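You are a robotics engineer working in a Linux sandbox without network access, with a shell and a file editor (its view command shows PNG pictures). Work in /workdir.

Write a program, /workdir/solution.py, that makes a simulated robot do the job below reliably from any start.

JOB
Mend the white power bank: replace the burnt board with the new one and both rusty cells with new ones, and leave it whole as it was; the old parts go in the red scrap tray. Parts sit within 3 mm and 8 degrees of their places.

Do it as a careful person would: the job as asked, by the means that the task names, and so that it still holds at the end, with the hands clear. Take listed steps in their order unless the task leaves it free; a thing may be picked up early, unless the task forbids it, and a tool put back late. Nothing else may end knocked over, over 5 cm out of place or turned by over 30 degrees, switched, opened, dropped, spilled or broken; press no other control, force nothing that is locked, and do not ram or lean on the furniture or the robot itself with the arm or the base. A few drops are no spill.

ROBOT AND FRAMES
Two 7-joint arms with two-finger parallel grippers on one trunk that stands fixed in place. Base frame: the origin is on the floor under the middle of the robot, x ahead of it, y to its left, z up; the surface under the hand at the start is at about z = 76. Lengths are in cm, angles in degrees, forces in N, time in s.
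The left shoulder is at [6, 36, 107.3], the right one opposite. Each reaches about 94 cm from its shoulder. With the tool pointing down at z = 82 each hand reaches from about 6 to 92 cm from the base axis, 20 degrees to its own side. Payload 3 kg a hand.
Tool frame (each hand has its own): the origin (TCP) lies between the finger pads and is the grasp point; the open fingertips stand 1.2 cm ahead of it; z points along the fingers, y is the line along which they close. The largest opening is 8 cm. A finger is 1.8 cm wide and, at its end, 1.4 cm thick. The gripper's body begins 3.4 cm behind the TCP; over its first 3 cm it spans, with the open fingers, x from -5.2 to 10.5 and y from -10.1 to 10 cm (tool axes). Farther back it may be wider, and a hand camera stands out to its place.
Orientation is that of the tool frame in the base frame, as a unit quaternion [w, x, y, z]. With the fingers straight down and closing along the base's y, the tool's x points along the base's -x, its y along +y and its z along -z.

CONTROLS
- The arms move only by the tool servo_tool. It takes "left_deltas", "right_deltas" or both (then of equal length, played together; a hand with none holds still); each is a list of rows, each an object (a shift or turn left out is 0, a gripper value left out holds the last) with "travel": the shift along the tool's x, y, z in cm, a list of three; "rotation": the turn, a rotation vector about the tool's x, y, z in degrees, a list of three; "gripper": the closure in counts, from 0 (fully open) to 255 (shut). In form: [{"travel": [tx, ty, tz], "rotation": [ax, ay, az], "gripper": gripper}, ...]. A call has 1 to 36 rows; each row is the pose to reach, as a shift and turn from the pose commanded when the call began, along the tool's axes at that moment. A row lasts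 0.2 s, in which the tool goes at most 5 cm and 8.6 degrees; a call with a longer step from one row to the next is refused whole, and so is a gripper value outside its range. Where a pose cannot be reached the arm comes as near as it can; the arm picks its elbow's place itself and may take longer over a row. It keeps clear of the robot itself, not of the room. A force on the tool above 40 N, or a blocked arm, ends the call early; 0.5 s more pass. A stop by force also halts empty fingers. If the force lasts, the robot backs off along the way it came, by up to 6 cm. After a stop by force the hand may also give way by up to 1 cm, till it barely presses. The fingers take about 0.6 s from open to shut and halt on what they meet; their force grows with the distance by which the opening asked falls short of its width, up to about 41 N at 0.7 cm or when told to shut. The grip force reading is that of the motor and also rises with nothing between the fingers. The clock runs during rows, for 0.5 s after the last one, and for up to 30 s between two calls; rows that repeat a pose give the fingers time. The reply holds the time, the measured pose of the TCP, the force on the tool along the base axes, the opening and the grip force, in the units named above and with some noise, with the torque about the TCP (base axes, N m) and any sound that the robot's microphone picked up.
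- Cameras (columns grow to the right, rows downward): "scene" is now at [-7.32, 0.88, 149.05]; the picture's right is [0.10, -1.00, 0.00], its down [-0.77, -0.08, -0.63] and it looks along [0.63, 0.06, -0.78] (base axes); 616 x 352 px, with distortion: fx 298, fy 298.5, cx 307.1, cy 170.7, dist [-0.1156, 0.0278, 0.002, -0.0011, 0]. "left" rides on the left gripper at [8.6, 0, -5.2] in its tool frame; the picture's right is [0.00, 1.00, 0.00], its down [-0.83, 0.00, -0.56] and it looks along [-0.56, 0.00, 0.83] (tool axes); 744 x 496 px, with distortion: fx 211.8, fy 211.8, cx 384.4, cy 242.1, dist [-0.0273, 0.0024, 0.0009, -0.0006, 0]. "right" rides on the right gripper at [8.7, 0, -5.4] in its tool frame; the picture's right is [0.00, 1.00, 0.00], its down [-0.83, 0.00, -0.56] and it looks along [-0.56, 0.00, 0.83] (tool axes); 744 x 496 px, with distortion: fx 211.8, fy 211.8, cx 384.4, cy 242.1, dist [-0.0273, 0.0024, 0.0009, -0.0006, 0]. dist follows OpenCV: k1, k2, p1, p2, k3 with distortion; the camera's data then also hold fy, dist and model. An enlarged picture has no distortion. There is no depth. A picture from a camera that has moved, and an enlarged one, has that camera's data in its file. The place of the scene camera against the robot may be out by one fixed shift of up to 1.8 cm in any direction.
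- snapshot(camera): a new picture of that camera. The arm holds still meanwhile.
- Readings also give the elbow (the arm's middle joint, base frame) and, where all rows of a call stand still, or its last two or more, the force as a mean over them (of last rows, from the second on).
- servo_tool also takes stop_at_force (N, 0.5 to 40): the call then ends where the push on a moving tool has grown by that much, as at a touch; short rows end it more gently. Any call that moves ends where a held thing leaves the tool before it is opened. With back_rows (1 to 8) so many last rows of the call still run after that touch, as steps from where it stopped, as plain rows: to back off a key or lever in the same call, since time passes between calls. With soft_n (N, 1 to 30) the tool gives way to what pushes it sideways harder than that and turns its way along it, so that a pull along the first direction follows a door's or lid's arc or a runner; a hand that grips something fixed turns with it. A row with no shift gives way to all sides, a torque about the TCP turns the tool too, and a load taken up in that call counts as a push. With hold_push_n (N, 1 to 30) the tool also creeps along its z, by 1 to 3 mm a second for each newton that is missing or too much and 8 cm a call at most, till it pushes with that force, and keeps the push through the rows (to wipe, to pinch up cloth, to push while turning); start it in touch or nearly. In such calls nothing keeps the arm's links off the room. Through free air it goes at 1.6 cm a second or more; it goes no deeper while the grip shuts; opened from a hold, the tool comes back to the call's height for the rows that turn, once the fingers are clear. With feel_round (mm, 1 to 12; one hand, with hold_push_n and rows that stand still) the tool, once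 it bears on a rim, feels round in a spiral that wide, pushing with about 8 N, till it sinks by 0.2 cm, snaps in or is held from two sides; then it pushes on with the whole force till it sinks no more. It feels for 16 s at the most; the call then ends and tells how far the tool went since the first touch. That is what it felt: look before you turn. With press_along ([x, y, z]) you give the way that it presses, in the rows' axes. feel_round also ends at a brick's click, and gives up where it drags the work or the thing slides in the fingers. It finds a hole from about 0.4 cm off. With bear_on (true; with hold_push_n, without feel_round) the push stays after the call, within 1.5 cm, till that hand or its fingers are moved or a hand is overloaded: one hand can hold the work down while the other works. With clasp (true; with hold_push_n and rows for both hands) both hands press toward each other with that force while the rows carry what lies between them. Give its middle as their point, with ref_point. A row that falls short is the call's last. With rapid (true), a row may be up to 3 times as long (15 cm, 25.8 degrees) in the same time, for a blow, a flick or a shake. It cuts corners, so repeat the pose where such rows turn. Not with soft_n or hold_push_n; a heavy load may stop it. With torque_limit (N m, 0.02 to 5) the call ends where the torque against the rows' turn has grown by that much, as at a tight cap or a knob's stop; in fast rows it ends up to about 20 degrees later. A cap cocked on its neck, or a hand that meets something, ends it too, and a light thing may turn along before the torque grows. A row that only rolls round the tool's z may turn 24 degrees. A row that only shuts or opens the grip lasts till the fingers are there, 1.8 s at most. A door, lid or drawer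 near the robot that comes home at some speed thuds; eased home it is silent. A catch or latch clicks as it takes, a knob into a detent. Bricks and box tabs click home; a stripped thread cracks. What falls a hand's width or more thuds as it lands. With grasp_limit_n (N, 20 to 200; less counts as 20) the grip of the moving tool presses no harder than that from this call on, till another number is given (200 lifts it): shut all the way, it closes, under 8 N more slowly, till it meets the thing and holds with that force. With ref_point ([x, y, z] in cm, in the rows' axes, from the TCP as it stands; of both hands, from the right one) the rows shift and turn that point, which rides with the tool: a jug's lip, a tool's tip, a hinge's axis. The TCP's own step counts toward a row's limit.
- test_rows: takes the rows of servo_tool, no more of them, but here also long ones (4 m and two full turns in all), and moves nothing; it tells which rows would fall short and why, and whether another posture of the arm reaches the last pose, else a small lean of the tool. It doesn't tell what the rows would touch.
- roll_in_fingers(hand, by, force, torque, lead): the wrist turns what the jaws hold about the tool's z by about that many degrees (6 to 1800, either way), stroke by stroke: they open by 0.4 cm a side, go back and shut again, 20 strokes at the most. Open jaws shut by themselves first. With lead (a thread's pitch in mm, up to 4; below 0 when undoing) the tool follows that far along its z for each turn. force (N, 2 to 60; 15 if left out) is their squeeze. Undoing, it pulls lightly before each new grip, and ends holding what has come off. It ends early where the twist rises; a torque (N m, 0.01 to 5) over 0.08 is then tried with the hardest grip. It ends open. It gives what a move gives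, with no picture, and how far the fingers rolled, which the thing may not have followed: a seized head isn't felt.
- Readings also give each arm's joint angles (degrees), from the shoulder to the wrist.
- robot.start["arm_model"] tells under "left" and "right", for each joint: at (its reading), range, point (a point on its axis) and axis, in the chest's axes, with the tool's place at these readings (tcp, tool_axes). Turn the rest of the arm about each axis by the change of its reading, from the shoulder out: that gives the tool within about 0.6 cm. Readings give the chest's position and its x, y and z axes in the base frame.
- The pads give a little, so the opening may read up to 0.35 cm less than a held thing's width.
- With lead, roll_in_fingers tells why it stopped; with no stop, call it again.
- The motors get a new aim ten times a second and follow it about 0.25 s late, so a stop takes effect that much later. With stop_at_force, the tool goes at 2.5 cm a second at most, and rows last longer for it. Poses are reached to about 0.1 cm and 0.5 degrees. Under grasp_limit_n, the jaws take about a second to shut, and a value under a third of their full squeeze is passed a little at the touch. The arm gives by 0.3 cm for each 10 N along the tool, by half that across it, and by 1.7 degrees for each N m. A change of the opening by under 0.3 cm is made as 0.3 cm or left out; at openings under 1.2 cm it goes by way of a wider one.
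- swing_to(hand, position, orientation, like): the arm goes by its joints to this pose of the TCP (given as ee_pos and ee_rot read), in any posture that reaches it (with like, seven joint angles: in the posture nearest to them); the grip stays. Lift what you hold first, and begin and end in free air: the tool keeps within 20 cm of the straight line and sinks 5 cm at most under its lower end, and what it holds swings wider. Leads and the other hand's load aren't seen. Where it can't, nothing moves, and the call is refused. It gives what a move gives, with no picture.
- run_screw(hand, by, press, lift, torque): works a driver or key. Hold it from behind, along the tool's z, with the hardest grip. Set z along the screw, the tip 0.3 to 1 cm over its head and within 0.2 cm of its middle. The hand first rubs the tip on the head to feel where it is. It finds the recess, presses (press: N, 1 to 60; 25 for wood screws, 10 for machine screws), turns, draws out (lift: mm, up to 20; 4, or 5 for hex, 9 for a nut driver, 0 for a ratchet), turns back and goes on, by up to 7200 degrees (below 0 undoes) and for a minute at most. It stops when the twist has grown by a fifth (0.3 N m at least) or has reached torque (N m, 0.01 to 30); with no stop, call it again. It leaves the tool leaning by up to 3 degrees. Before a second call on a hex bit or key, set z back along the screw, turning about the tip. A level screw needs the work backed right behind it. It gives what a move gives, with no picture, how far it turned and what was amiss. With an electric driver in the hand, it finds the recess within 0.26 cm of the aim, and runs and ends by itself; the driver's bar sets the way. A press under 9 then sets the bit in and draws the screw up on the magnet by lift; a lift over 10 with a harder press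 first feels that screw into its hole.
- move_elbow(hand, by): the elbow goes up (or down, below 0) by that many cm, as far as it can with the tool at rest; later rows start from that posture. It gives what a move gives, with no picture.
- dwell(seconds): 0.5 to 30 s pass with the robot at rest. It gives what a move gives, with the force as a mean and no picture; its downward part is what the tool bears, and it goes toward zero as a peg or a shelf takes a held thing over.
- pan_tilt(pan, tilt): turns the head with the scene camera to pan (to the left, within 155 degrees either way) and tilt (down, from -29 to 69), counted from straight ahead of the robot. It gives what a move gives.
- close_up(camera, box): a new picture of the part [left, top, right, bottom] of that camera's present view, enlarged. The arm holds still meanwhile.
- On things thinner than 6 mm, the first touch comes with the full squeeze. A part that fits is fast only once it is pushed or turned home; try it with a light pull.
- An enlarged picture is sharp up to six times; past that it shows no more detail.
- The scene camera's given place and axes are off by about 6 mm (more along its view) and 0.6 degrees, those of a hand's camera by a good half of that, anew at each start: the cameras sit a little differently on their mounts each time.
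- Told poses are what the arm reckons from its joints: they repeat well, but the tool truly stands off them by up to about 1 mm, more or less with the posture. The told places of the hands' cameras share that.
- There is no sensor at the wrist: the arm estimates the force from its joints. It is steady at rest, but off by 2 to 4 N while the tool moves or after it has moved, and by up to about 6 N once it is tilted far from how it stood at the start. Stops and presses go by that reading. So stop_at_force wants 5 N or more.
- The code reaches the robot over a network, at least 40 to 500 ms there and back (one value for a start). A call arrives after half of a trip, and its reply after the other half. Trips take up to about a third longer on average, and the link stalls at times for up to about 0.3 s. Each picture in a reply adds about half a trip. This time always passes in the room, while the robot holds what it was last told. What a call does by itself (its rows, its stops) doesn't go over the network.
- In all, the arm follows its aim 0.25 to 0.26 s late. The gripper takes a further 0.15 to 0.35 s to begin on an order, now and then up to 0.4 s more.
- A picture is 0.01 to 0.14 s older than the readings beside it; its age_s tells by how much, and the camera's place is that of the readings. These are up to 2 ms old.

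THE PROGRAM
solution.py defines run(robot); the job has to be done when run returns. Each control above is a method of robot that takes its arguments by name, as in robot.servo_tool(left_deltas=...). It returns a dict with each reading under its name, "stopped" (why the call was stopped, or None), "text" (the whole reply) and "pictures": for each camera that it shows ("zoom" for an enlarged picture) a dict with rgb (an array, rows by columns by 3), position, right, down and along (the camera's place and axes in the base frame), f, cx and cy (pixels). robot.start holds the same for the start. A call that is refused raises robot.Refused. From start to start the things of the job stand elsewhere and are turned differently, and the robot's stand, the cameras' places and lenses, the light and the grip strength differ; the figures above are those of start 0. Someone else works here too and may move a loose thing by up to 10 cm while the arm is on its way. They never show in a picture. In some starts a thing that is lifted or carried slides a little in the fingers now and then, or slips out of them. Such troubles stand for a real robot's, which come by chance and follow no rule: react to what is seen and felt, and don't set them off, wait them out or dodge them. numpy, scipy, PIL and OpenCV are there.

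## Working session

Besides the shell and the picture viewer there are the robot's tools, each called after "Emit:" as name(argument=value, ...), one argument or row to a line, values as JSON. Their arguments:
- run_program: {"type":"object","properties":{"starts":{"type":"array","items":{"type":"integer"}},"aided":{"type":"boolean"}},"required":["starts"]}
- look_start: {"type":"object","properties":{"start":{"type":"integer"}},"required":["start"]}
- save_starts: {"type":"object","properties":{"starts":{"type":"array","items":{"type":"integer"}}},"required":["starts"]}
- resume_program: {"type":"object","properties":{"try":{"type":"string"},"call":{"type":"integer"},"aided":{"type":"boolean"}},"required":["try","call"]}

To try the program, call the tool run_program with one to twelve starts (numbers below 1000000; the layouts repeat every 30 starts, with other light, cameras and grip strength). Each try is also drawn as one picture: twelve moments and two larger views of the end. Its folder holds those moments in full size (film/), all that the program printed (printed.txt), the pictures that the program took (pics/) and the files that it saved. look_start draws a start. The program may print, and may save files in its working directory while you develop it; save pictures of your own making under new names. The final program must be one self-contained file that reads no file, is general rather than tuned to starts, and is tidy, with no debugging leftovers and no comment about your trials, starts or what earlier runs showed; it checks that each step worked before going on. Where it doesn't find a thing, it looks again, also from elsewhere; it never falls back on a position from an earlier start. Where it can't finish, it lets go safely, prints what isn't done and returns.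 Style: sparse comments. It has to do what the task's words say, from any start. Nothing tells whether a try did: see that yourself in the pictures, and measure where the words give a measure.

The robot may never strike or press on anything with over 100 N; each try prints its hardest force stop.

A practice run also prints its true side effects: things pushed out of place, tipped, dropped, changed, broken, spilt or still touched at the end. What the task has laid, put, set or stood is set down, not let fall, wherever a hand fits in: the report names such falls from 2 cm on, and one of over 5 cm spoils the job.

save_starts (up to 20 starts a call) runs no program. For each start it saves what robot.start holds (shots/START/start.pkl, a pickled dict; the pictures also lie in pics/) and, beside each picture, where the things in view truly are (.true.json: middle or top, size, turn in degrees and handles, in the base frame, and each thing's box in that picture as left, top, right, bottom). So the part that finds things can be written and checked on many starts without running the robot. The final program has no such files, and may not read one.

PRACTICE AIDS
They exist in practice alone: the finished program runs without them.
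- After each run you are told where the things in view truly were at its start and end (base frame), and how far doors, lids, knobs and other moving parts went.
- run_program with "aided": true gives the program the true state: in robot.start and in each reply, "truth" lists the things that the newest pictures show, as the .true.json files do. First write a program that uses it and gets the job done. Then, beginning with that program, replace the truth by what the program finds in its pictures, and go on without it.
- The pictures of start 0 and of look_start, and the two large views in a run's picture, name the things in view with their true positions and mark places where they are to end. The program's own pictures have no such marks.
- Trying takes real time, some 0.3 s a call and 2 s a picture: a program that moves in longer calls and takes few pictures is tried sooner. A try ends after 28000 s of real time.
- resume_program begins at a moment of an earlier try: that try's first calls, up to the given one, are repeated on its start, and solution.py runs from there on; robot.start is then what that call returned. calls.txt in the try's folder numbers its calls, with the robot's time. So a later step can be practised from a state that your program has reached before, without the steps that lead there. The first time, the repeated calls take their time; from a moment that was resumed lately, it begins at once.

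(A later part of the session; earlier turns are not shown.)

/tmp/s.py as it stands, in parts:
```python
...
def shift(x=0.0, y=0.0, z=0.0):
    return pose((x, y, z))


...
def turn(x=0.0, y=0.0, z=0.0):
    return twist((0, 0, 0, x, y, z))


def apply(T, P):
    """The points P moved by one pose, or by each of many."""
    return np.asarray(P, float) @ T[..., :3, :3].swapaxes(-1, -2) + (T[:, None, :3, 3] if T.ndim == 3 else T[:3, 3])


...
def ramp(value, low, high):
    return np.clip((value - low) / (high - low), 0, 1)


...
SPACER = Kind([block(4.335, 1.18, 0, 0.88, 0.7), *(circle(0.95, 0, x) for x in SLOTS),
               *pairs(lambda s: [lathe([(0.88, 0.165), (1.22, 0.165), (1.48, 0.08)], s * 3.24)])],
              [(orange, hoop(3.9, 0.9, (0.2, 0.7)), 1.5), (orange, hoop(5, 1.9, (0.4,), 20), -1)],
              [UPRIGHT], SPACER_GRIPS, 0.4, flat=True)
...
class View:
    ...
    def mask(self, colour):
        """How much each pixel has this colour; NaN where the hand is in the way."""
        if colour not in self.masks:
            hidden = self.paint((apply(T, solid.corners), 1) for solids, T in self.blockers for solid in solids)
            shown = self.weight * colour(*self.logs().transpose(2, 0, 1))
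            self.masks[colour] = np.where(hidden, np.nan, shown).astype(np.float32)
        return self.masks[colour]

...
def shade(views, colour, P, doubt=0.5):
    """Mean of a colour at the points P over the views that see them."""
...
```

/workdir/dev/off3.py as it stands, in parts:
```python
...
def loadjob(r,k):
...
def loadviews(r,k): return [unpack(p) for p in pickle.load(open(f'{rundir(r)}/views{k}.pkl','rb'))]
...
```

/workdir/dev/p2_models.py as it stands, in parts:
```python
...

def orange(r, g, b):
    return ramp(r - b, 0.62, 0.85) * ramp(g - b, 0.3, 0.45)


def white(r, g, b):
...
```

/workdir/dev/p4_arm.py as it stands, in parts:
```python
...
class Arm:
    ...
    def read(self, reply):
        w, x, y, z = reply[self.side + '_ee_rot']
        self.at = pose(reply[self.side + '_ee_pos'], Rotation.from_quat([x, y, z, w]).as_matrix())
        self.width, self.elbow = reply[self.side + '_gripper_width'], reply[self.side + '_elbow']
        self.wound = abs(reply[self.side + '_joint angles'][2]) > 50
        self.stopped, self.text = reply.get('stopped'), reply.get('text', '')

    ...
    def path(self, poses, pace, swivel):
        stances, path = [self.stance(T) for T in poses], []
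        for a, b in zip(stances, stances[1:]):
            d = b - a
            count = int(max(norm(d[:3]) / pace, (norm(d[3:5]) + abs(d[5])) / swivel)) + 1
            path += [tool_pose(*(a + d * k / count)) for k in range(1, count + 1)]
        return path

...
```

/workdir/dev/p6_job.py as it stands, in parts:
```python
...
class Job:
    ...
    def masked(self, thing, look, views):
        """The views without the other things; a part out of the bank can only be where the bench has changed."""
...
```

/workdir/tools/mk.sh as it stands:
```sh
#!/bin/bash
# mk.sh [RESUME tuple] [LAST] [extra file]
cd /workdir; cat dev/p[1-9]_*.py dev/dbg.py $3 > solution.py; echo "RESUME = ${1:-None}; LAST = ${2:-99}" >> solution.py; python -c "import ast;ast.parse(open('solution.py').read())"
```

```bash
cd /workdir && cat > dev/t32.py <<'EOF'
exec(open('/workdir/dev/off3.py').read())
def orange2(r, g, b):
    glare = ramp(r, 5.45, 5.55)
    return ramp(r - b + 0.35 * glare, 0.62, 0.85) * ramp(g - b + 0.15 * glare, 0.3, 0.45)
job=loadjob('051_start1079','viewstate2'); V=loadviews('051_start1079',2); th=job.spacer
T=shift(50,46.45,76)@turn(z=90)
M=job.masked(th,SPACER,V)
for col in (orange,orange2):
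    for name,VV in (('masked',M),('plain',V)): print(col.__name__,name,[round(float(shade(VV,col,apply(T,p),2).mean()),2) for _,p,w in SPACER.probes])
for d in sorted(glob.glob('/workdir/runs/034_*')+glob.glob('/workdir/runs/035_*')+glob.glob('/workdir/runs/048_*')+glob.glob('/workdir/runs/051_*')):
    r=os.path.basename(d); V=loadviews(r,1)
    a=[np.nanmean(v.mask(orange)>0.4) for v in V]; b=[np.nanmean(v.mask(orange2)>0.4) for v in V]
    print(r,f'{np.mean(a)*100:.2f} {np.mean(b)*100:.2f} max {np.max(a)*100:.2f} {np.max(b)*100:.2f}')
EOF
python dev/t32.py
```

```text
orange masked [0.53, 0.01]
orange plain [0.53, 0.01]
orange2 masked [0.78, 0.02]
orange2 plain [0.81, 0.02]
034_start1050 1.73 1.73 max 3.56 3.56
034_start1051 1.52 1.52 max 3.18 3.18
034_start1052 1.38 1.38 max 2.74 2.74
034_start1053 1.41 1.42 max 2.89 2.92
034_start1054 1.44 1.44 max 2.92 2.92
034_start1055 1.48 1.50 max 2.99 3.15
034_start1056 1.35 1.35 max 2.71 2.71
034_start1057 1.43 1.43 max 2.85 2.85
035_start1058 1.44 1.44 max 2.85 2.85
035_start1059 1.45 1.45 max 2.89 2.89
035_start1060 1.51 1.51 max 3.03 3.03
035_start1061 1.37 1.37 max 2.71 2.71
035_start1062 1.49 1.49 max 2.92 2.92
035_start1063 1.48 1.48 max 2.97 2.97
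035_start1064 1.37 1.37 max 2.80 2.80
035_start1065 1.45 1.45 max 2.99 2.99
048_start1066 1.45 1.45 max 2.95 2.95
048_start1067 1.51 1.52 max 3.14 3.14
048_start1068 1.65 1.65 max 3.40 3.40
048_start1069 1.53 1.53 max 3.06 3.06
048_start1070 1.57 1.57 max 2.95 2.95
048_start1071 1.42 1.42 max 2.85 2.85
048_start1072 1.53 1.53 max 3.04 3.04
048_start1073 1.55 1.55 max 3.13 3.13
051_start1074 1.47 1.47 max 2.96 2.96
051_start1075 1.39 1.43 max 2.88 3.11
051_start1076 1.97 1.97 max 3.64 3.64
051_start1077 1.58 1.61 max 3.15 3.40
051_start1078 2.04 2.04 max 4.12 4.12
051_start1079 1.51 1.51 max 3.17 3.17
051_start1098 1.42 1.42 max 2.88 2.88
051_start1099 1.49 1.49 max 2.89 2.89
```

```bash
cd /workdir && cp -r dev dev_bak_1840 2>/dev/null; python - <<'EOF'
p='dev/p2_models.py'; s=open(p).read()
a="""def orange(r, g, b):
    return ramp(r - b, 0.62, 0.85) * ramp(g - b, 0.3, 0.45)
"""
b="""def orange(r, g, b):
    glare = ramp(r, 5.45, 5.55)
    return ramp(r - b + 0.35 * glare, 0.62, 0.85) * ramp(g - b + 0.15 * glare, 0.3, 0.45)
"""
assert s.count(a)==1; open(p,'w').write(s.replace(a,b))
EOF
tools/mk.sh
```

```text
(no output)
```

Emit:
run_program(
  starts=[1080,1081,1082,1083,1084,1085,1086,1087],
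)

```text
start 1080: the program ran to its end; ended at 649 s after 361 calls; force stops 0; side effects: none; picture: runs/052_start1080/film.png
truly, at the start (base frame, cm): green cell middle [43.5, 3.8, 79.2], turned 163.0 degrees; green cell middle [43.0, -9.4, 79.2], turned -148.0 degrees; new board middle [63.1, -18.4, 78.0], turned 95.0 degrees; white outer shell middle [55.0, 6.0, 83.5], turned -90.0 degrees; burnt board middle [55.0, 6.0, 86.4], turned -90.0 degrees; scrap top [55.0, 24.5, 76.4], turned -90.0 degrees; red scrap tray middle [55.0, 24.5, 77.2], turned -90.0 degrees; alcohol dish middle [74.0, -18.0, 84.4], slid to -0.0 (shut 0.0, open 0.7); new parts stand middle [59.9, -13.0, 76.7], turned -96.0 degrees; warming plate dial middle [73.0, 30.8, 79.1], turned to -90.0 degrees (shut -90.0, open 90.0); warming plate key middle [73.6, 25.2, 79.3], slid to -0.0 (shut 0.0, open 0.2); alcohol dispenser middle [74.0, -18.0, 79.7], turned 90.0 degrees; warming plate middle [80.3, 33.0, 79.7], turned -90.0 degrees; glue tin lid middle [74.0, -8.0, 77.7], turned 90.0 degrees; blue bench vice middle [55.9, 6.0, 78.0], turned -90.0 degrees; tin of ultraviolet glue middle [74.0, -8.0, 77.0], turned 90.0 degrees
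truly, at the end (base frame, cm): green cell middle [55.0, 9.2, 82.0], turned 107.0 degrees; green cell middle [55.0, 5.0, 82.0], turned -159.0 degrees; orange cell spacer middle [55.0, 6.0, 85.6], turned -90.0 degrees; new board middle [55.1, 6.0, 86.4], turned -90.0 degrees; white outer shell middle [55.0, 6.0, 83.5], turned -90.0 degrees; burnt board middle [54.8, 27.3, 77.0], turned 0.0 degrees; rusty cell middle [55.4, 29.4, 77.3], turned -90.0 degrees; rusty cell middle [55.5, 20.0, 77.3], turned -106.0 degrees; scrap top [55.0, 24.5, 76.4], turned -90.0 degrees; red scrap tray middle [55.0, 24.5, 77.2], turned -90.0 degrees; ultraviolet lamp box key middle [73.7, 53.0, 77.9], slid to -0.0 (shut 0.0, open 0.2)
truly, parts that move: alcohol dish slides from 0 (shut) to 7 (open) mm: -0 at the start, -0 to -0 on the way, -0 at the end; warming plate dial turns from -90 (shut) to 90 (open) degrees: -90 at the start, -90 to -90 on the way, -90 at the end; warming plate key slides from 0 (shut) to 2 (open) mm: -0 at the start, -0 to -0 on the way, -0 at the end; screen cleaner spray trigger turns from 0 (shut) to 20 (open) degrees: -0 at the start, -0 to -0 on the way, -0 at the end; ultraviolet lamp box key slides from 0 (shut) to 2 (open) mm: -0 at the start, -0 to -0 on the way, -0 at the end; cell charger key slides from 0 (shut) to 2 (open) mm: -0 at the start, -0 to -0 on the way, -0 at the end; ultraviolet box lid turns from 0 (shut) to 100 (open) degrees: -0 at the start, -0 to -0 on the way, -0 at the end
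The power bank is mended and the old parts are in the scrap tray.

start 1081: the program ran to its end; ended at 739 s after 359 calls; force stops 0; side effects: none; picture: runs/052_start1081/film.png
truly, at the start (base frame, cm): green cell middle [37.0, -19.6, 79.2], turned -151.0 degrees; green cell middle [60.7, -10.5, 79.2], turned 21.0 degrees; new board middle [45.2, -22.9, 77.5], turned -137.0 degrees; white outer shell middle [50.0, 6.0, 83.5], turned -90.0 degrees; burnt board middle [50.0, 6.0, 86.4], turned -90.0 degrees; scrap top [50.0, 24.5, 76.4], turned -90.0 degrees; warming plate dial middle [68.0, 30.8, 79.1], turned to -90.0 degrees (shut -90.0, open 90.0); warming plate key middle [68.6, 25.2, 79.3], slid to -0.0 (shut 0.0, open 0.2); alcohol dish middle [69.0, -18.0, 84.4], slid to -0.0 (shut 0.0, open 0.7); warming plate middle [75.3, 33.0, 79.7], turned -90.0 degrees; red scrap tray middle [50.0, 24.5, 77.2], turned -90.0 degrees; new parts stand middle [47.4, -14.5, 76.7], turned -91.0 degrees; alcohol dispenser middle [69.0, -18.0, 79.7], turned 90.0 degrees; glue tin lid middle [69.0, -8.0, 77.7], turned 90.0 degrees; tin of ultraviolet glue middle [69.0, -8.0, 77.0], turned 90.0 degrees; tool pot middle [69.5, 1.2, 80.9], turned 90.0 degrees
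truly, at the end (base frame, cm): green cell middle [49.9, 5.0, 82.0], turned 32.0 degrees; orange cell spacer middle [49.9, 6.0, 85.6], turned -90.0 degrees; new board middle [49.9, 6.0, 86.4], turned -89.0 degrees; white outer shell middle [49.9, 6.1, 83.5], turned -90.0 degrees; burnt board middle [50.1, 26.7, 77.0], turned 1.0 degrees; rusty cell middle [50.5, 20.6, 77.3], turned -100.0 degrees; rusty cell middle [48.9, 29.5, 77.3], turned -94.0 degrees; scrap top [50.1, 24.5, 76.4], turned -90.0 degrees; red scrap tray middle [50.1, 24.5, 77.2], turned -90.0 degrees; ultraviolet lamp box key middle [68.7, 53.0, 77.9], slid to -0.0 (shut 0.0, open 0.2); warming plate dial middle [68.0, 30.8, 79.1], turned to -90.0 degrees (shut -90.0, open 90.0); ultraviolet box lid middle [75.1, 60.0, 82.1], turned to -0.0 degrees (shut 0.0, open 100.0); blue back cover middle [71.5, -40.1, 76.1], turned -2.0 degrees; warming plate key middle [68.6, 25.2, 79.3], slid to -0.0 (shut 0.0, open 0.2)
truly, parts that move: warming plate dial turns from -90 (shut) to 90 (open) degrees: -90 at the start, -90 to -90 on the way, -90 at the end; warming plate key slides from 0 (shut) to 2 (open) mm: -0 at the start, -0 to -0 on the way, -0 at the end; alcohol dish slides from 0 (shut) to 7 (open) mm: -0 at the start, -0 to -0 on the way, -0 at the end; screen cleaner spray trigger turns from 0 (shut) to 20 (open) degrees: -0 at the start, -0 to -0 on the way, -0 at the end; ultraviolet lamp box key slides from 0 (shut) to 2 (open) mm: -0 at the start, -0 to -0 on the way, -0 at the end; ultraviolet box lid turns from 0 (shut) to 100 (open) degrees: -0 at the start, -0 to -0 on the way, -0 at the end; cell charger key slides from 0 (shut) to 2 (open) mm: -0 at the start, -0 to -0 on the way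, -0 at the end
The power bank is mended and the old parts are in the scrap tray.

start 1082: the program ran to its end; ended at 760 s after 360 calls; force stops 0; side effects: none; picture: runs/052_start1082/film.png
truly, at the start (base frame, cm): green cell middle [43.6, -19.8, 79.2], turned 134.0 degrees; green cell middle [52.0, -27.6, 79.6], turned 114.0 degrees; new board middle [44.4, -7.4, 76.6], turned 35.0 degrees; white outer shell middle [55.0, -4.0, 83.5], turned -90.0 degrees; burnt board middle [55.0, -4.0, 86.4], turned -90.0 degrees; scrap top [55.0, 14.5, 76.4], turned -90.0 degrees; new parts stand middle [56.0, -23.5, 76.7], turned -120.0 degrees; alcohol dish middle [74.0, -28.0, 84.4], slid to -0.0 (shut 0.0, open 0.7); red scrap tray middle [55.0, 14.5, 77.2], turned -90.0 degrees; alcohol dispenser middle [74.0, -28.0, 79.7], turned 90.0 degrees; glue tin lid middle [74.0, -18.0, 77.7], turned 90.0 degrees; warming plate dial middle [73.0, 20.8, 79.1], turned to -90.0 degrees (shut -90.0, open 90.0); blue bench vice middle [55.9, -4.0, 78.0], turned -90.0 degrees; tin of ultraviolet glue middle [74.0, -18.0, 77.0], turned 90.0 degrees; warming plate key middle [73.6, 15.2, 79.3], slid to -0.0 (shut 0.0, open 0.2); tool pot middle [74.5, -8.8, 80.9], turned 90.0 degrees
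truly, at the end (base frame, cm): green cell middle [55.0, -5.0, 82.0], turned 124.0 degrees; green cell middle [55.0, -0.8, 82.0], turned 126.0 degrees; orange cell spacer middle [55.0, -4.0, 85.6], turned -90.0 degrees; new board middle [55.1, -4.0, 86.4], turned -90.0 degrees; white outer shell middle [55.0, -4.0, 83.5], turned -90.0 degrees; burnt board middle [54.9, 12.1, 77.0], turned 179.0 degrees; rusty cell middle [55.5, 9.4, 77.3], turned -86.0 degrees; rusty cell middle [55.3, 18.5, 77.3], turned -106.0 degrees; scrap top [55.1, 13.9, 76.4], turned -91.0 degrees; new parts stand middle [56.0, -23.5, 76.7], turned -120.0 degrees; ultraviolet lamp box key middle [73.7, 43.0, 77.9], slid to -0.0 (shut 0.0, open 0.2); alcohol dish middle [74.0, -28.0, 84.4], slid to -0.0 (shut 0.0, open 0.7)
truly, parts that move: alcohol dish slides from 0 (shut) to 7 (open) mm: -0 at the start, -0 to -0 on the way, -0 at the end; warming plate dial turns from -90 (shut) to 90 (open) degrees: -90 at the start, -90 to -90 on the way, -90 at the end; warming plate key slides from 0 (shut) to 2 (open) mm: -0 at the start, -0 to -0 on the way, -0 at the end; ultraviolet lamp box key slides from 0 (shut) to 2 (open) mm: -0 at the start, -0 to -0 on the way, -0 at the end; screen cleaner spray trigger turns from 0 (shut) to 20 (open) degrees: -0 at the start, -0 to -0 on the way, -0 at the end; cell charger key slides from 0 (shut) to 2 (open) mm: -0 at the start, -0 to -0 on the way, -0 at the end; ultraviolet box lid turns from 0 (shut) to 100 (open) degrees: -0 at the start, -0 to -0 on the way, -0 at the end
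The power bank is mended and the old parts are in the scrap tray.

start 1083: the program ran to its end; ended at 780 s after 391 calls; force stops 0; side effects: none; picture: runs/052_start1083/film.png
truly, at the start (base frame, cm): green cell middle [61.8, -6.0, 79.2], turned 63.0 degrees; green cell middle [61.7, -0.9, 79.2], turned -90.0 degrees; new board middle [38.6, -15.9, 76.6], turned 115.0 degrees; white outer shell middle [50.0, 1.0, 83.5], turned -90.0 degrees; burnt board middle [50.0, 1.0, 86.4], turned -90.0 degrees; scrap top [50.0, 19.5, 76.4], turned -90.0 degrees; alcohol dish middle [69.0, -23.0, 84.4], slid to -0.0 (shut 0.0, open 0.7); alcohol dispenser middle [69.0, -23.0, 79.7], turned 90.0 degrees; glue tin lid middle [69.0, -13.0, 77.7], turned 90.0 degrees; screen cleaner spray trigger middle [83.6, -2.5, 94.0], turned to -0.0 degrees (shut 0.0, open 20.0); tin of ultraviolet glue middle [69.0, -13.0, 77.0], turned 90.0 degrees; glue brush middle [77.0, -17.1, 76.6], turned 96.0 degrees; new parts stand middle [49.6, -17.5, 76.7], turned -90.0 degrees; tool pot middle [69.5, -3.8, 80.9], turned 90.0 degrees; screen cleaner spray middle [80.5, -2.5, 87.2], turned -180.0 degrees; red scrap tray middle [50.0, 19.5, 77.2], turned -90.0 degrees
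truly, at the end (base frame, cm): green cell middle [50.0, 4.2, 82.0], turned 108.0 degrees; green cell middle [50.0, 0.0, 82.0], turned -166.0 degrees; orange cell spacer middle [50.1, 1.0, 85.6], turned -90.0 degrees; new board middle [50.1, 1.0, 86.4], turned -90.0 degrees; white outer shell middle [50.0, 1.0, 83.5], turned -90.0 degrees; burnt board middle [50.1, 17.3, 77.0], turned 0.0 degrees; rusty cell middle [49.7, 24.0, 77.3], turned -75.0 degrees; rusty cell middle [48.8, 14.7, 77.3], turned -90.0 degrees; scrap top [50.0, 19.5, 76.4], turned -90.0 degrees; ultraviolet lamp box key middle [68.7, 48.0, 77.9], slid to -0.0 (shut 0.0, open 0.2); ultraviolet box lid middle [75.1, 55.0, 82.1], turned to -0.0 degrees (shut 0.0, open 100.0); red scrap tray middle [50.0, 19.5, 77.2], turned -90.0 degrees; blue back cover middle [71.5, -45.1, 76.1], turned -2.0 degrees; alcohol dish middle [69.0, -23.0, 84.4], slid to -0.0 (shut 0.0, open 0.7); new parts stand middle [49.6, -17.5, 76.7], turned -90.0 degrees; warming plate dial middle [68.0, 25.8, 79.1], turned to -90.0 degrees (shut -90.0, open 90.0)
truly, parts that move: alcohol dish slides from 0 (shut) to 7 (open) mm: -0 at the start, -0 to -0 on the way, -0 at the end; screen cleaner spray trigger turns from 0 (shut) to 20 (open) degrees: -0 at the start, -0 to -0 on the way, -0 at the end; ultraviolet lamp box key slides from 0 (shut) to 2 (open) mm: -0 at the start, -0 to -0 on the way, -0 at the end; ultraviolet box lid turns from 0 (shut) to 100 (open) degrees: -0 at the start, -0 to -0 on the way, -0 at the end; cell charger key slides from 0 (shut) to 2 (open) mm: -0 at the start, -0 to -0 on the way, -0 at the end; warming plate key slides from 0 (shut) to 2 (open) mm: -0 at the start, -0 to -0 on the way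, -0 at the end; warming plate dial turns from -90 (shut) to 90 (open) degrees: -90 at the start, -90 to -90 on the way, -90 at the end
The power bank is mended and the old parts are in the scrap tray.

start 1084: the program ran to its end; ended at 532 s after 308 calls; force stops 0; side effects: none; picture: runs/052_start1084/film.png
truly, at the start (base frame, cm): green cell middle [71.9, 6.9, 79.2], turned 153.0 degrees; green cell middle [48.6, 5.1, 79.2], turned 30.0 degrees; new board middle [65.1, -20.2, 77.5], turned 177.0 degrees; white outer shell middle [60.0, 1.0, 83.5], turned -90.0 degrees; burnt board middle [60.0, 1.0, 86.4], turned -90.0 degrees; scrap top [60.0, 19.5, 76.4], turned -90.0 degrees; alcohol dish middle [79.0, -23.0, 84.4], slid to -0.0 (shut 0.0, open 0.7); new parts stand middle [58.3, -17.3, 76.7], turned -97.0 degrees; glue tin lid middle [79.0, -13.0, 77.7], turned 90.0 degrees; alcohol dispenser middle [79.0, -23.0, 79.7], turned 90.0 degrees; red scrap tray middle [60.0, 19.5, 77.2], turned -90.0 degrees; tool pot middle [79.5, -3.8, 80.9], turned 90.0 degrees; tin of ultraviolet glue middle [79.0, -13.0, 77.0], turned 90.0 degrees; blue bench vice middle [60.9, 1.0, 78.0], turned -90.0 degrees; screen cleaner spray trigger middle [93.6, -2.5, 94.0], turned to -0.0 degrees (shut 0.0, open 20.0); warming plate dial middle [78.0, 25.8, 79.1], turned to -90.0 degrees (shut -90.0, open 90.0)
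truly, at the end (base frame, cm): green cell middle [60.0, 4.2, 82.0], turned 155.0 degrees; green cell middle [60.0, 0.0, 82.0], turned 18.0 degrees; orange cell spacer middle [60.0, 1.0, 85.6], turned -90.0 degrees; new board middle [60.1, 1.0, 86.4], turned -90.0 degrees; white outer shell middle [60.0, 1.0, 83.5], turned -90.0 degrees; burnt board middle [60.2, 21.6, 77.0], turned 0.0 degrees; rusty cell middle [59.7, 15.6, 77.3], turned -105.0 degrees; rusty cell middle [58.9, 24.4, 77.3], turned 89.0 degrees; scrap top [60.0, 19.6, 76.4], turned -90.0 degrees
truly, parts that move: alcohol dish slides from 0 (shut) to 7 (open) mm: -0 at the start, -0 to -0 on the way, -0 at the end; screen cleaner spray trigger turns from 0 (shut) to 20 (open) degrees: -0 at the start, -0 to -0 on the way, -0 at the end; warming plate dial turns from -90 (shut) to 90 (open) degrees: -90 at the start, -90 to -90 on the way, -90 at the end; cell charger key slides from 0 (shut) to 2 (open) mm: -0 at the start, -0 to -0 on the way, -0 at the end; warming plate key slides from 0 (shut) to 2 (open) mm: -0 at the start, -0 to -0 on the way, -0 at the end; ultraviolet lamp box key slides from 0 (shut) to 2 (open) mm: -0 at the start, -0 to -0 on the way, -0 at the end; ultraviolet box lid turns from 0 (shut) to 100 (open) degrees: -0 at the start, -0 to -0 on the way, -0 at the end
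The power bank is mended and the old parts are in the scrap tray.

start 1085: the program ran to its end; ended at 569 s after 322 calls; force stops 0; side effects: none; picture: runs/052_start1085/film.png
truly, at the start (base frame, cm): green cell middle [63.6, -19.8, 79.2], turned -117.0 degrees; green cell middle [42.3, -18.4, 79.2], turned 54.0 degrees; new board middle [54.1, -12.6, 77.9], turned -152.0 degrees; white outer shell middle [55.0, 1.0, 83.5], turned -90.0 degrees; burnt board middle [55.0, 1.0, 86.4], turned -90.0 degrees; scrap top [55.0, 19.5, 76.4], turned -90.0 degrees; alcohol dish middle [74.0, -23.0, 84.4], slid to -0.0 (shut 0.0, open 0.7); alcohol dispenser middle [74.0, -23.0, 79.7], turned 90.0 degrees; new parts stand middle [53.8, -18.9, 76.7], turned -96.0 degrees; red scrap tray middle [55.0, 19.5, 77.2], turned -90.0 degrees; warming plate dial middle [73.0, 25.8, 79.1], turned to -90.0 degrees (shut -90.0, open 90.0); glue tin lid middle [74.0, -13.0, 77.7], turned 90.0 degrees; warming plate key middle [73.6, 20.2, 79.3], slid to -0.0 (shut 0.0, open 0.2); tin of ultraviolet glue middle [74.0, -13.0, 77.0], turned 90.0 degrees; tool pot middle [74.5, -3.8, 80.9], turned 90.0 degrees; glue brush middle [82.0, -17.1, 76.6], turned 96.0 degrees
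truly, at the end (base frame, cm): green cell middle [55.1, 4.1, 82.0], turned -146.0 degrees; green cell middle [55.0, 0.0, 82.0], turned 44.0 degrees; orange cell spacer middle [55.0, 1.0, 85.6], turned -90.0 degrees; new board middle [55.0, 1.0, 86.4], turned -90.0 degrees; white outer shell middle [55.0, 1.0, 83.5], turned -90.0 degrees; burnt board middle [55.1, 21.9, 77.0], turned 1.0 degrees; rusty cell middle [54.5, 24.6, 77.3], turned 86.0 degrees; rusty cell middle [55.8, 15.3, 77.3], turned -105.0 degrees; scrap top [55.1, 20.0, 76.4], turned -89.0 degrees; ultraviolet lamp box key middle [73.7, 48.0, 77.9], slid to -0.0 (shut 0.0, open 0.2); red scrap tray middle [55.1, 20.0, 77.2], turned -89.0 degrees; new parts stand middle [53.8, -18.9, 76.7], turned -96.0 degrees
truly, parts that move: alcohol dish slides from 0 (shut) to 7 (open) mm: -0 at the start, -0 to -0 on the way, -0 at the end; warming plate dial turns from -90 (shut) to 90 (open) degrees: -90 at the start, -90 to -90 on the way, -90 at the end; warming plate key slides from 0 (shut) to 2 (open) mm: -0 at the start, -0 to -0 on the way, -0 at the end; screen cleaner spray trigger turns from 0 (shut) to 20 (open) degrees: -0 at the start, -0 to -0 on the way, -0 at the end; ultraviolet lamp box key slides from 0 (shut) to 2 (open) mm: -0 at the start, -0 to -0 on the way, -0 at the end; cell charger key slides from 0 (shut) to 2 (open) mm: -0 at the start, -0 to -0 on the way, -0 at the end; ultraviolet box lid turns from 0 (shut) to 100 (open) degrees: -0 at the start, -0 to -0 on the way, -0 at the end
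The power bank is mended and the old parts are in the scrap tray.

start 1086: the program ran to its end; ended at 619 s after 338 calls; force stops 0; side effects: none; picture: runs/052_start1086/film.png
truly, at the start (base frame, cm): green cell middle [46.9, -12.7, 79.2], turned 64.0 degrees; green cell middle [72.5, 0.9, 79.2], turned -143.0 degrees; new board middle [70.0, -14.9, 76.6], turned -178.0 degrees; white outer shell middle [60.0, -4.0, 83.5], turned -90.0 degrees; burnt board middle [60.0, -4.0, 86.4], turned -90.0 degrees; scrap top [60.0, 14.5, 76.4], turned -90.0 degrees; new parts stand middle [59.6, -22.5, 76.7], turned -90.0 degrees; alcohol dish middle [79.0, -28.0, 84.4], slid to -0.0 (shut 0.0, open 0.7); alcohol dispenser middle [79.0, -28.0, 79.7], turned 90.0 degrees; blue bench vice middle [60.9, -4.0, 78.0], turned -90.0 degrees; glue tin lid middle [79.0, -18.0, 77.7], turned 90.0 degrees; tin of ultraviolet glue middle [79.0, -18.0, 77.0], turned 90.0 degrees; tool pot middle [79.5, -8.8, 80.9], turned 90.0 degrees; screen cleaner spray trigger middle [93.6, -7.5, 94.0], turned to -0.0 degrees (shut 0.0, open 20.0); screen cleaner spray middle [90.5, -7.5, 87.2], turned -180.0 degrees; glue brush middle [87.0, -22.1, 76.6], turned 96.0 degrees
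truly, at the end (base frame, cm): green cell middle [60.0, -5.0, 82.0], turned 50.0 degrees; green cell middle [60.0, -0.8, 82.0], turned 167.0 degrees; orange cell spacer middle [60.0, -4.0, 85.6], turned -90.0 degrees; new board middle [60.0, -4.0, 86.4], turned -90.0 degrees; white outer shell middle [60.0, -4.0, 83.5], turned -90.0 degrees; burnt board middle [60.0, 17.0, 77.0], turned 0.0 degrees; rusty cell middle [60.2, 19.6, 77.3], turned 86.0 degrees; rusty cell middle [59.8, 9.9, 77.3], turned 91.0 degrees; scrap top [60.1, 15.0, 76.4], turned -89.0 degrees; new parts stand middle [59.6, -22.5, 76.7], turned -90.0 degrees
truly, parts that move: alcohol dish slides from 0 (shut) to 7 (open) mm: -0 at the start, -0 to -0 on the way, -0 at the end; screen cleaner spray trigger turns from 0 (shut) to 20 (open) degrees: -0 at the start, -0 to -0 on the way, -0 at the end; cell charger key slides from 0 (shut) to 2 (open) mm: -0 at the start, -0 to -0 on the way, -0 at the end; warming plate key slides from 0 (shut) to 2 (open) mm: -0 at the start, -0 to -0 on the way, -0 at the end; warming plate dial turns from -90 (shut) to 90 (open) degrees: -90 at the start, -90 to -90 on the way, -90 at the end; ultraviolet lamp box key slides from 0 (shut) to 2 (open) mm: -0 at the start, -0 to -0 on the way, -0 at the end; ultraviolet box lid turns from 0 (shut) to 100 (open) degrees: -0 at the start, -0 to -0 on the way, -0 at the end
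The power bank is mended and the old parts are in the scrap tray.

start 1087: the program ran to its end; ended at 631 s after 340 calls; force stops 0; side effects: none; picture: runs/052_start1087/film.png
truly, at the start (base frame, cm): green cell middle [73.0, -12.0, 79.2], turned -125.0 degrees; green cell middle [75.6, 3.2, 79.2], turned -127.0 degrees; new board middle [55.9, 2.7, 76.6], turned 93.0 degrees; white outer shell middle [65.0, 6.0, 83.5], turned -90.0 degrees; burnt board middle [65.0, 6.0, 86.4], turned -90.0 degrees; scrap top [65.0, 24.5, 76.4], turned -90.0 degrees; red scrap tray middle [65.0, 24.5, 77.2], turned -90.0 degrees; new parts stand middle [64.6, -12.5, 76.7], turned -90.0 degrees; warming plate dial middle [83.0, 30.8, 79.1], turned to -90.0 degrees (shut -90.0, open 90.0); blue bench vice middle [65.9, 6.0, 78.0], turned -90.0 degrees; warming plate key middle [83.6, 25.2, 79.3], slid to -0.0 (shut 0.0, open 0.2); alcohol dish middle [84.0, -18.0, 84.4], slid to -0.0 (shut 0.0, open 0.7); warming plate middle [90.3, 33.0, 79.7], turned -90.0 degrees; alcohol dispenser middle [84.0, -18.0, 79.7], turned 90.0 degrees; glue tin lid middle [84.0, -8.0, 77.7], turned 90.0 degrees
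truly, at the end (base frame, cm): green cell middle [65.0, 4.9, 82.0], turned -127.0 degrees; green cell middle [65.0, 9.2, 82.0], turned 171.0 degrees; orange cell spacer middle [65.1, 6.0, 85.6], turned -90.0 degrees; new board middle [65.1, 6.0, 86.4], turned -90.0 degrees; white outer shell middle [65.0, 6.0, 83.5], turned -90.0 degrees; burnt board middle [64.9, 26.7, 77.0], turned 0.0 degrees; rusty cell middle [65.5, 29.3, 77.3], turned -89.0 degrees; rusty cell middle [65.6, 20.2, 77.3], turned -105.0 degrees; scrap top [65.0, 24.6, 76.4], turned -90.0 degrees; red scrap tray middle [65.0, 24.6, 77.2], turned -90.0 degrees
truly, parts that move: warming plate dial turns from -90 (shut) to 90 (open) degrees: -90 at the start, -90 to -90 on the way, -90 at the end; warming plate key slides from 0 (shut) to 2 (open) mm: -0 at the start, -0 to -0 on the way, -0 at the end; alcohol dish slides from 0 (shut) to 7 (open) mm: -0 at the start, -0 to -0 on the way, -0 at the end; screen cleaner spray trigger turns from 0 (shut) to 20 (open) degrees: -0 at the start, -0 to -0 on the way, -0 at the end; cell charger key slides from 0 (shut) to 2 (open) mm: -0 at the start, -0 to -0 on the way, -0 at the end; ultraviolet lamp box key slides from 0 (shut) to 2 (open) mm: -0 at the start, -0 to -0 on the way, -0 at the end; ultraviolet box lid turns from 0 (shut) to 100 (open) degrees: -0 at the start, -0 to -0 on the way, -0 at the end
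The power bank is mended and the old parts are in the scrap tray.
```

```bash
cd /workdir && python tools/sm.py 052 | grep -v " fit[0-9]" | grep -v "plan new board" | cut -c1-230
```

```text
== 052_start1080 last step 14 [361 648s] END [143.4 52.1 132.6 154.6 142.1 76.6 132.9] snap
== 052_start1081 last step 14 [359 738s] END [ 59.2 59.8 83.2 165.3 39.8 81.1 128.8] snap
  s6 @119 servo_tool {} STOP: stopped in row 7 (left hand): the held thing left the tool; the commanded pose is now the measured one [] [49.86, 4.94, 86.87] F [-0.9, 2.5, 1.3] w 0.0
  s6 @120 LOST rusty cell in pick line 1390
  s6 @120 RECOVER rusty cell loose
  s6 @125 plan rusty cell left (([-0. , -5.9, -30. , 0. ]), 1.75, 0.0) [49.91 5.02 84.64 -30.02 0.02 -89.97]
  s11 @310 servo_tool {'hold_push_n': 10, 'feel_round': 3} STOP: None [] [49.83, 6.01, 87.59] F [0.9, 0.3, 9.3] w 0.21
  s11 @310 ODD ['the left tool went since the first touch: [-0.09, 0.12, -0.01]']
== 052_start1082 last step 14 [360 760s] END [ 41.4 51.5 60.7 154. 37.1 86. 99.7] snap
  s10 @226 LOST spacer in examine line 1221
  s10 @226 RECOVER spacer loose
  s10 @254 find SPACER 1.04 (([48.53, 37.86, 76.92]), 'h91 l2')
  s10 @258 plan spacer left (([-0. , -1.42, -0. , -180. ]), 2.3, 0.0) [48.54 37.83 77.6 2.39 0.39 -88.66]
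== 052_start1083 last step 14 [391 780s] END [ 63.7 56.9 46.2 154.3 61.8 81.2 107.5] snap
  s8 @170 servo_tool {'stop_at_force': 7} STOP: touch row 3 [] [61.94, -5.92, 80.86] F [-0.9, -1.0, 3.0] w 3.43
  s9 @219 lower short 1.25 [0. 0.03 -1.25 -0.01 -0.07 0.07]
  s9 @221 servo_tool {'hold_push_n': 10, 'feel_round': 3} STOP: stopped in row 3 (left hand): it sank and bears again, or is held from two sides; the commanded pose is now the measured one [] [49
  s9 @221 ODD ['the left tool went since the first touch: [-0.25, -0.03, 0.0]']
  s11 @262 LOST new board in examine line 1221
  s11 @262 RECOVER new board loose
  s11 @291 find BOARD 1.03 (([37.13, -25.32, 76.64]), 'h-64 l1')
  s11 @297 traces agree 0.21
== 052_start1084 last step 14 [308 532s] END [ 60. 50.2 70.6 148.8 117.9 86.6 112.5] snap

== 052_start1085 last step 14 [322 569s] END [136. 52.3 126.8 154.8 125.6 83.7 118.8] snap
== 052_start1086 last step 14 [338 619s] END [ 51.6 56.7 26. 149.2 55.8 89.4 100.3] snap

== 052_start1087 last step 14 [340 631s] END [130.4 60.1 124.1 148.4 135.1 82.7 148.5] snap
```

View /workdir/runs/052_start1081/film.png

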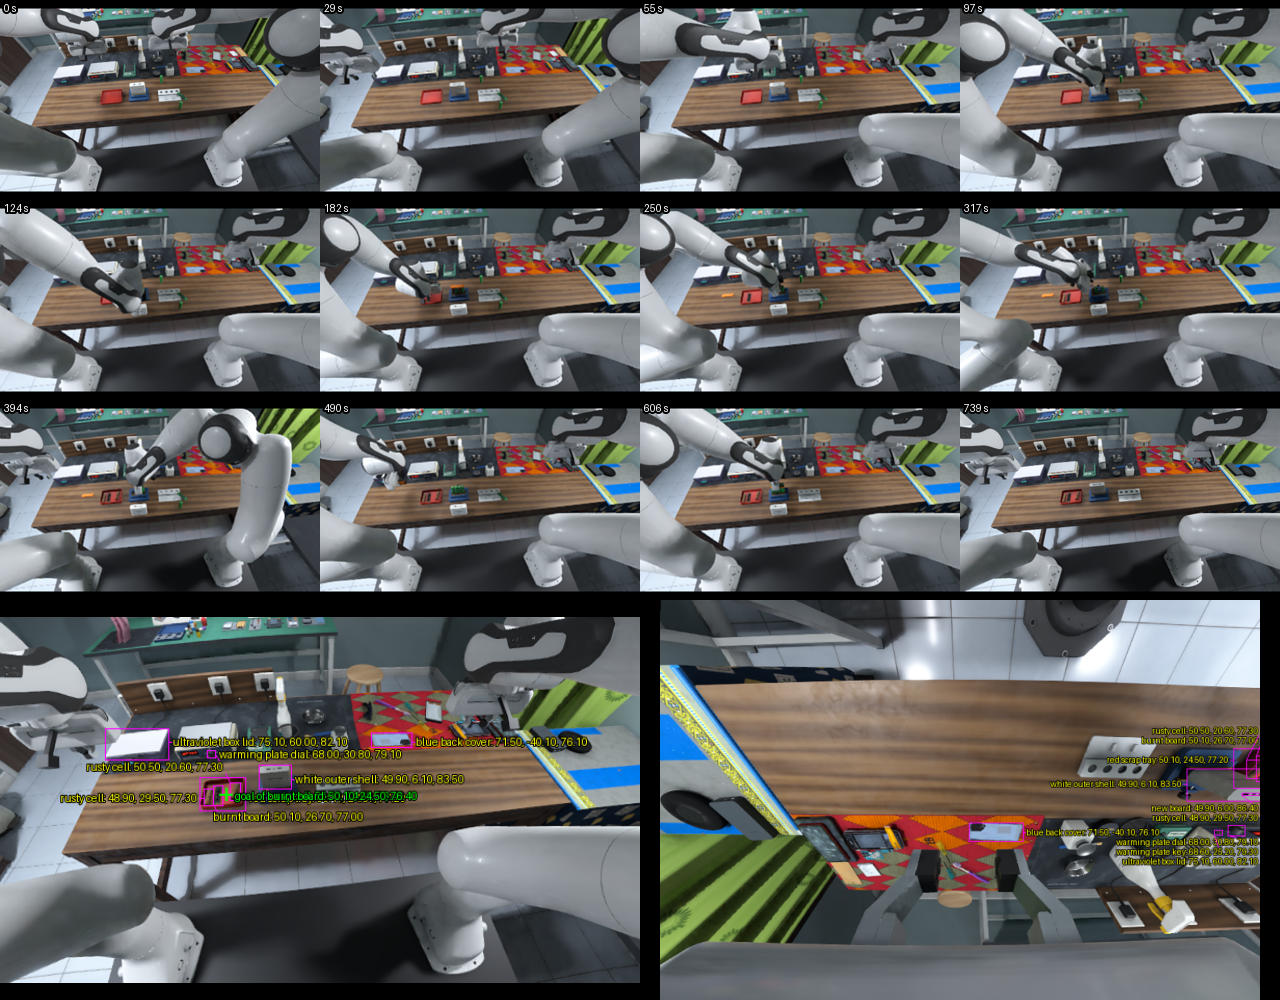

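```bash
cd /workdir && grep -n "STEP\|seated" runs/052_start1081/log.txt | cut -c1-170; awk '/STEP 11/,/STEP 12/' runs/052_start1081/log.txt | cut -c1-260
```

```text
1:[0 0s] STEP 0 finding the parts  (real 0s)
14:[44 84s] STEP 1 taking the shell off  (real 181s)
30:[63 124s] STEP 2 looking at the burnt board  (real 257s)
32:[66 130s] STEP 3 scrapping the burnt board  (real 268s)
49:[87 190s] STEP 4 taking the spacer off  (real 417s)
64:[106 231s] STEP 5 finding the rusty cells  (real 498s)
66:[109 238s] STEP 6 scrapping the first rusty cell  (real 506s)
76:[123 265s]   seated True 0.8633333333333334 [  -0.     -0.01    0.01   -0.11    0.09 -179.98]
93:[144 308s] STEP 7 scrapping the second rusty cell  (real 620s)
110:[165 352s] STEP 8 fitting the first new cell  (real 695s)
134:[193 403s]   seated True 0.9255223880597016 [-0.   -0.    0.03  0.01  0.07  0.  ]
135:[193 403s] STEP 9 fitting the second new cell  (real 785s)
160:[226 467s]   seated True 0.9672197309417041 [  0.09   0.     0.04  -0.27   0.01 179.96]
161:[226 467s] STEP 10 putting the spacer back  (real 890s)
186:[258 523s]   seated True 0.9269072164948454 [-0.   -0.02  0.02  0.01  0.13 -0.01]
187:[258 523s] STEP 11 fitting the new board  (real 983s)
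239:[313 644s]   seated True 0.88 [-0.06  0.03 -0.    0.72  0.23  1.01]
240:[313 644s] STEP 12 putting the shell back  (real 1218s)
265:[351 719s]   seated True 1.0146743295019156 [ 0.03 -0.04  0.14  0.04  0.1   0.12]
266:[351 719s] STEP 13 pressing the shell home  (real 1332s)
271:[357 733s] STEP 14 clearing the hands  (real 1351s)
[258 523s] STEP 11 fitting the new board  (real 983s)
[260 527s]     fit079 BOARD v1 sp0.40 share 0.85 d [ 0.01  0.09  0.16 -3.63 -1.95 -1.18] at [ 45.26 -22.95  76.77] h43.1 l12.9
[262 530s]     fit080 BOARD v2 sp0.40 share 0.84 d [ 0.01  0.01 -0.   -0.02  0.06  0.03] at [ 45.26 -22.93  76.77] h43.1 l12.8
[262 530s]   traces agree 0.43
[262 530s]   traces agree 0.39
[262 530s]   plan new board left None None
[264 530s]   plan new board left (array([-0.  , -1.6 ,  6.28, 89.84]), 4.65, 0) [ 44.91 -22.95  78.33   6.42  -7.39 -46.88]
[267 542s]     fit081 BOARD v1 sp0.40 share 0.84 d [ 0.04  0.01  0.03 -2.35 -0.18  0.02] at [ 45.29 -22.92  76.81] h43.2 l14.6
[269 545s]     fit082 BOARD v2 sp0.40 share 0.84 d [ 0.02  0.01 -0.    0.15  0.02 -0.01] at [ 45.3  -22.9   76.81] h43.2 l14.5
[271 551s]   jaws 0 -> 4.62 [ 44.92 -22.86  78.37]
[272 553s]   picked new board w 4.62 hold [ 0.01 -0.    0.01  0.09  0.09  0.03]
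[274 555s]     fit083 BOARD v1 sp0.05 share 0.86 d [-0.04  0.01 -0.05 -0.01  0.35  0.05] at [ 45.28 -22.89  81.53] h43.2 l14.2
[274 555s]     fit084 BOARD v1 sp0.40 share 0.87 d [-0.03  0.01 -0.06 -0.02  0.82  0.07] at [ 45.27 -22.88  81.53] h43.2 l13.9
[274 555s]   hold True [-0.03  0.01 -0.05  0.07  0.44  0.08] w 4.62
[275 555s]   choose (array([ 43.85,  42.03,  77.56,   3.85,   6.51, -29.92]), 'lean 0')
[278 563s]     fit085 BOARD v1 sp0.05 share 0.87 d [-0.01 -0.01  0.01  0.   -0.1  -0.07] at [43.82 42.08 89.01] h60.3 l0.1
[278 563s]     fit086 BOARD v1 sp0.40 share 0.84 d [-0.02 -0.01  0.02  0.02 -0.18 -0.05] at [43.82 42.08 89.  ] h60.3 l0.2
[278 563s]   hold True [-0.04 -0.01 -0.03  0.07  0.34  0.01] w 4.62
[281 575s]     servo_tool {'stop_at_force': 6} STOP: stopped in row 11 (left hand): the force on the tool changed by as much as was asked; the commanded pose now lies on the row's line, as far along as the tool got [] [43.8, 42.06, 77.52] F [1.0, 0.5, 0.6] w 4
[281 575s]   lower short -0.05 [ 0.04 -0.02  0.06  0.11 -0.06 -0.24]
[284 578s]     fit087 BOARD v1 sp0.20 share 0.83 d [ 0.04  0.02 -0.01 -0.58 -0.24  0.15] at [43.84 42.07 75.94] h60.4 l0.7
[286 578s]   plan new board left (array([  -0. ,   -1.6,   -0. , -180. ]), 0.24, 0.0) [  43.82   42.08   77.54   -0.18   -0.64 -119.59]
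[289 586s]     fit088 BOARD v1 sp0.40 share 0.82 d [-0.01  0.01  0.01  0.39 -0.02 -0.03] at [43.82 42.07 75.95] h60.4 l0.3
[291 588s]     fit089 BOARD v2 sp0.40 share 0.81 d [-0.    0.    0.01  0.32  0.27  0.02] at [43.82 42.07 75.96] h60.4 l0.1
[293 593s]   jaws 0 -> 0.24 [43.78 42.08 77.53]
[294 595s]   picked new board w 0.24 hold [ 0.01  0.   -0.03  0.   -0.02  0.  ]
[295 595s]   choose (array([ 49.89,   6.01,  87.27,   0.06,   0.01, -89.95]), 'lean 0')
[298 601s]     fit090 BANK v1 sp0.10 share 0.87 d [ 0.03 -0.01  0.01 -0.   -0.   -0.  ] at [49.89  6.05 75.93] h90.0 l0.0
[298 601s]     fit091 BOARD v1 sp0.05 share 0.80 d [ 0.07  0.    0.13  0.   -0.55 -0.03] at [49.79  6.04 89.28] h89.9 l0.4
[298 601s]     fit092 BOARD v1 sp0.40 share 0.82 d [-0.01  0.    0.27  0.01  0.33 -0.03] at [49.78  5.99 89.14] h89.9 l0.6
[298 601s]   hold True [ 0.08  0.    0.11  0.   -0.56 -0.03] w 0.21
[298 601s]     fit093 SPACER v1 sp0.06 share 0.91 d [ 0.    0.   -0.    0.   -0.    0.01] at [49.91  6.05 84.85] h90.0 l0.1
[301 606s]     fit094 BANK v1 sp0.10 share 0.85 d [-0.01  0.02 -0.02 -0.   -0.02 -0.02] at [49.87  6.04 75.91] h90.0 l0.1
[301 606s]     fit095 BOARD v1 sp0.05 share 0.75 d [-0.02  0.01  0.03  0.   -0.03 -0.03] at [49.76  6.02 87.16] h89.9 l0.2
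[301 606s]     fit096 BOARD v1 sp0.40 share 0.77 d [-0.07  0.01  0.16  0.02  2.21  0.  ] at [49.76  6.05 87.03] h89.8 l2.4
[301 606s]   hold True [ 0.06  0.01  0.14  0.   -0.59 -0.03] w 0.21
[301 606s]     fit097 SPACER v1 sp0.06 share 0.88 d [ 0.    0.   -0.   -0.   -0.01  0.01] at [49.89  6.04 84.84] h90.0 l0.1
[304 611s]     fit098 BANK v1 sp0.10 share 0.83 d [ 0.01 -0.   -0.    0.   -0.02  0.04] at [49.87  6.05 75.91] h90.1 l0.1
[304 611s]     fit099 BOARD v1 sp0.05 share 0.75 d [ 0.02  0.02 -0.01 -0.06  0.25  0.  ] at [49.78  6.05 86.82] h89.9 l0.4
[304 611s]     fit100 BOARD v1 sp0.40 share 0.76 d [-0.09 -0.    0.14  0.01  0.48 -0.07] at [49.76  5.95 86.66] h89.9 l0.7
[304 611s]   hold True [ 0.07  0.02  0.13 -0.06 -0.34  0.  ] w 0.21
[304 611s]     fit101 SPACER v1 sp0.06 share 0.92 d [ 0.   -0.    0.   -0.   -0.01 -0.01] at [49.9   6.04 84.83] h90.1 l0.0
[306 617s]   settled [ 0.   -0.02  0.01  0.1   0.11 -0.1 ]
[308 621s]     servo_tool {'stop_at_force': 6} STOP: stopped in row 11 (left hand): the force on the tool changed by as much as was asked; the commanded pose now lies on the row's line, as far along as the tool got [] [49.85, 5.94, 87.63] F [0.7, 2.5, 0.8] w 0
[308 621s]   lower short 0.21 [-0.03 -0.03 -0.21  0.1   0.11 -0.1 ]
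[309 621s]     fit102 BOARD v1 sp0.05 share 0.70 d [-0.05  0.    0.06  0.03 -0.08 -0.09] at [49.85  5.97 85.84] h90.2 l0.2
[309 621s]     fit103 BOARD v1 sp0.40 share 0.70 d [-0.09 -0.    0.14  0.01  0.28 -0.06] at [49.84  5.93 85.76] h90.2 l0.4
[309 621s]   hold True [ 0.02  0.    0.19  0.03 -0.42 -0.09] w 0.21
[310 640s]     servo_tool {'hold_push_n': 10, 'feel_round': 3} STOP: None [] [49.83, 6.01, 87.59] F [0.9, 0.3, 9.3] w 0.21
[310 640s]     ODD ['the left tool went since the first touch: [-0.09, 0.12, -0.01]']
[313 644s]     fit104 BANK v1 sp0.10 share 0.85 d [ 0.    0.    0.02  0.   -0.01 -0.  ] at [49.87  6.05 75.93] h90.1 l0.1
[313 644s]     fit105 BOARD v1 sp0.10 share 0.85 d [-0.06  0.02 -0.    0.72  0.23  1.01] at [49.84  5.97 85.7 ] h91.1 l0.7
[313 644s]   seated True 0.88 [-0.06  0.03 -0.    0.72  0.23  1.01]
[313 644s] STEP 12 putting the shell back  (real 1218s)
```

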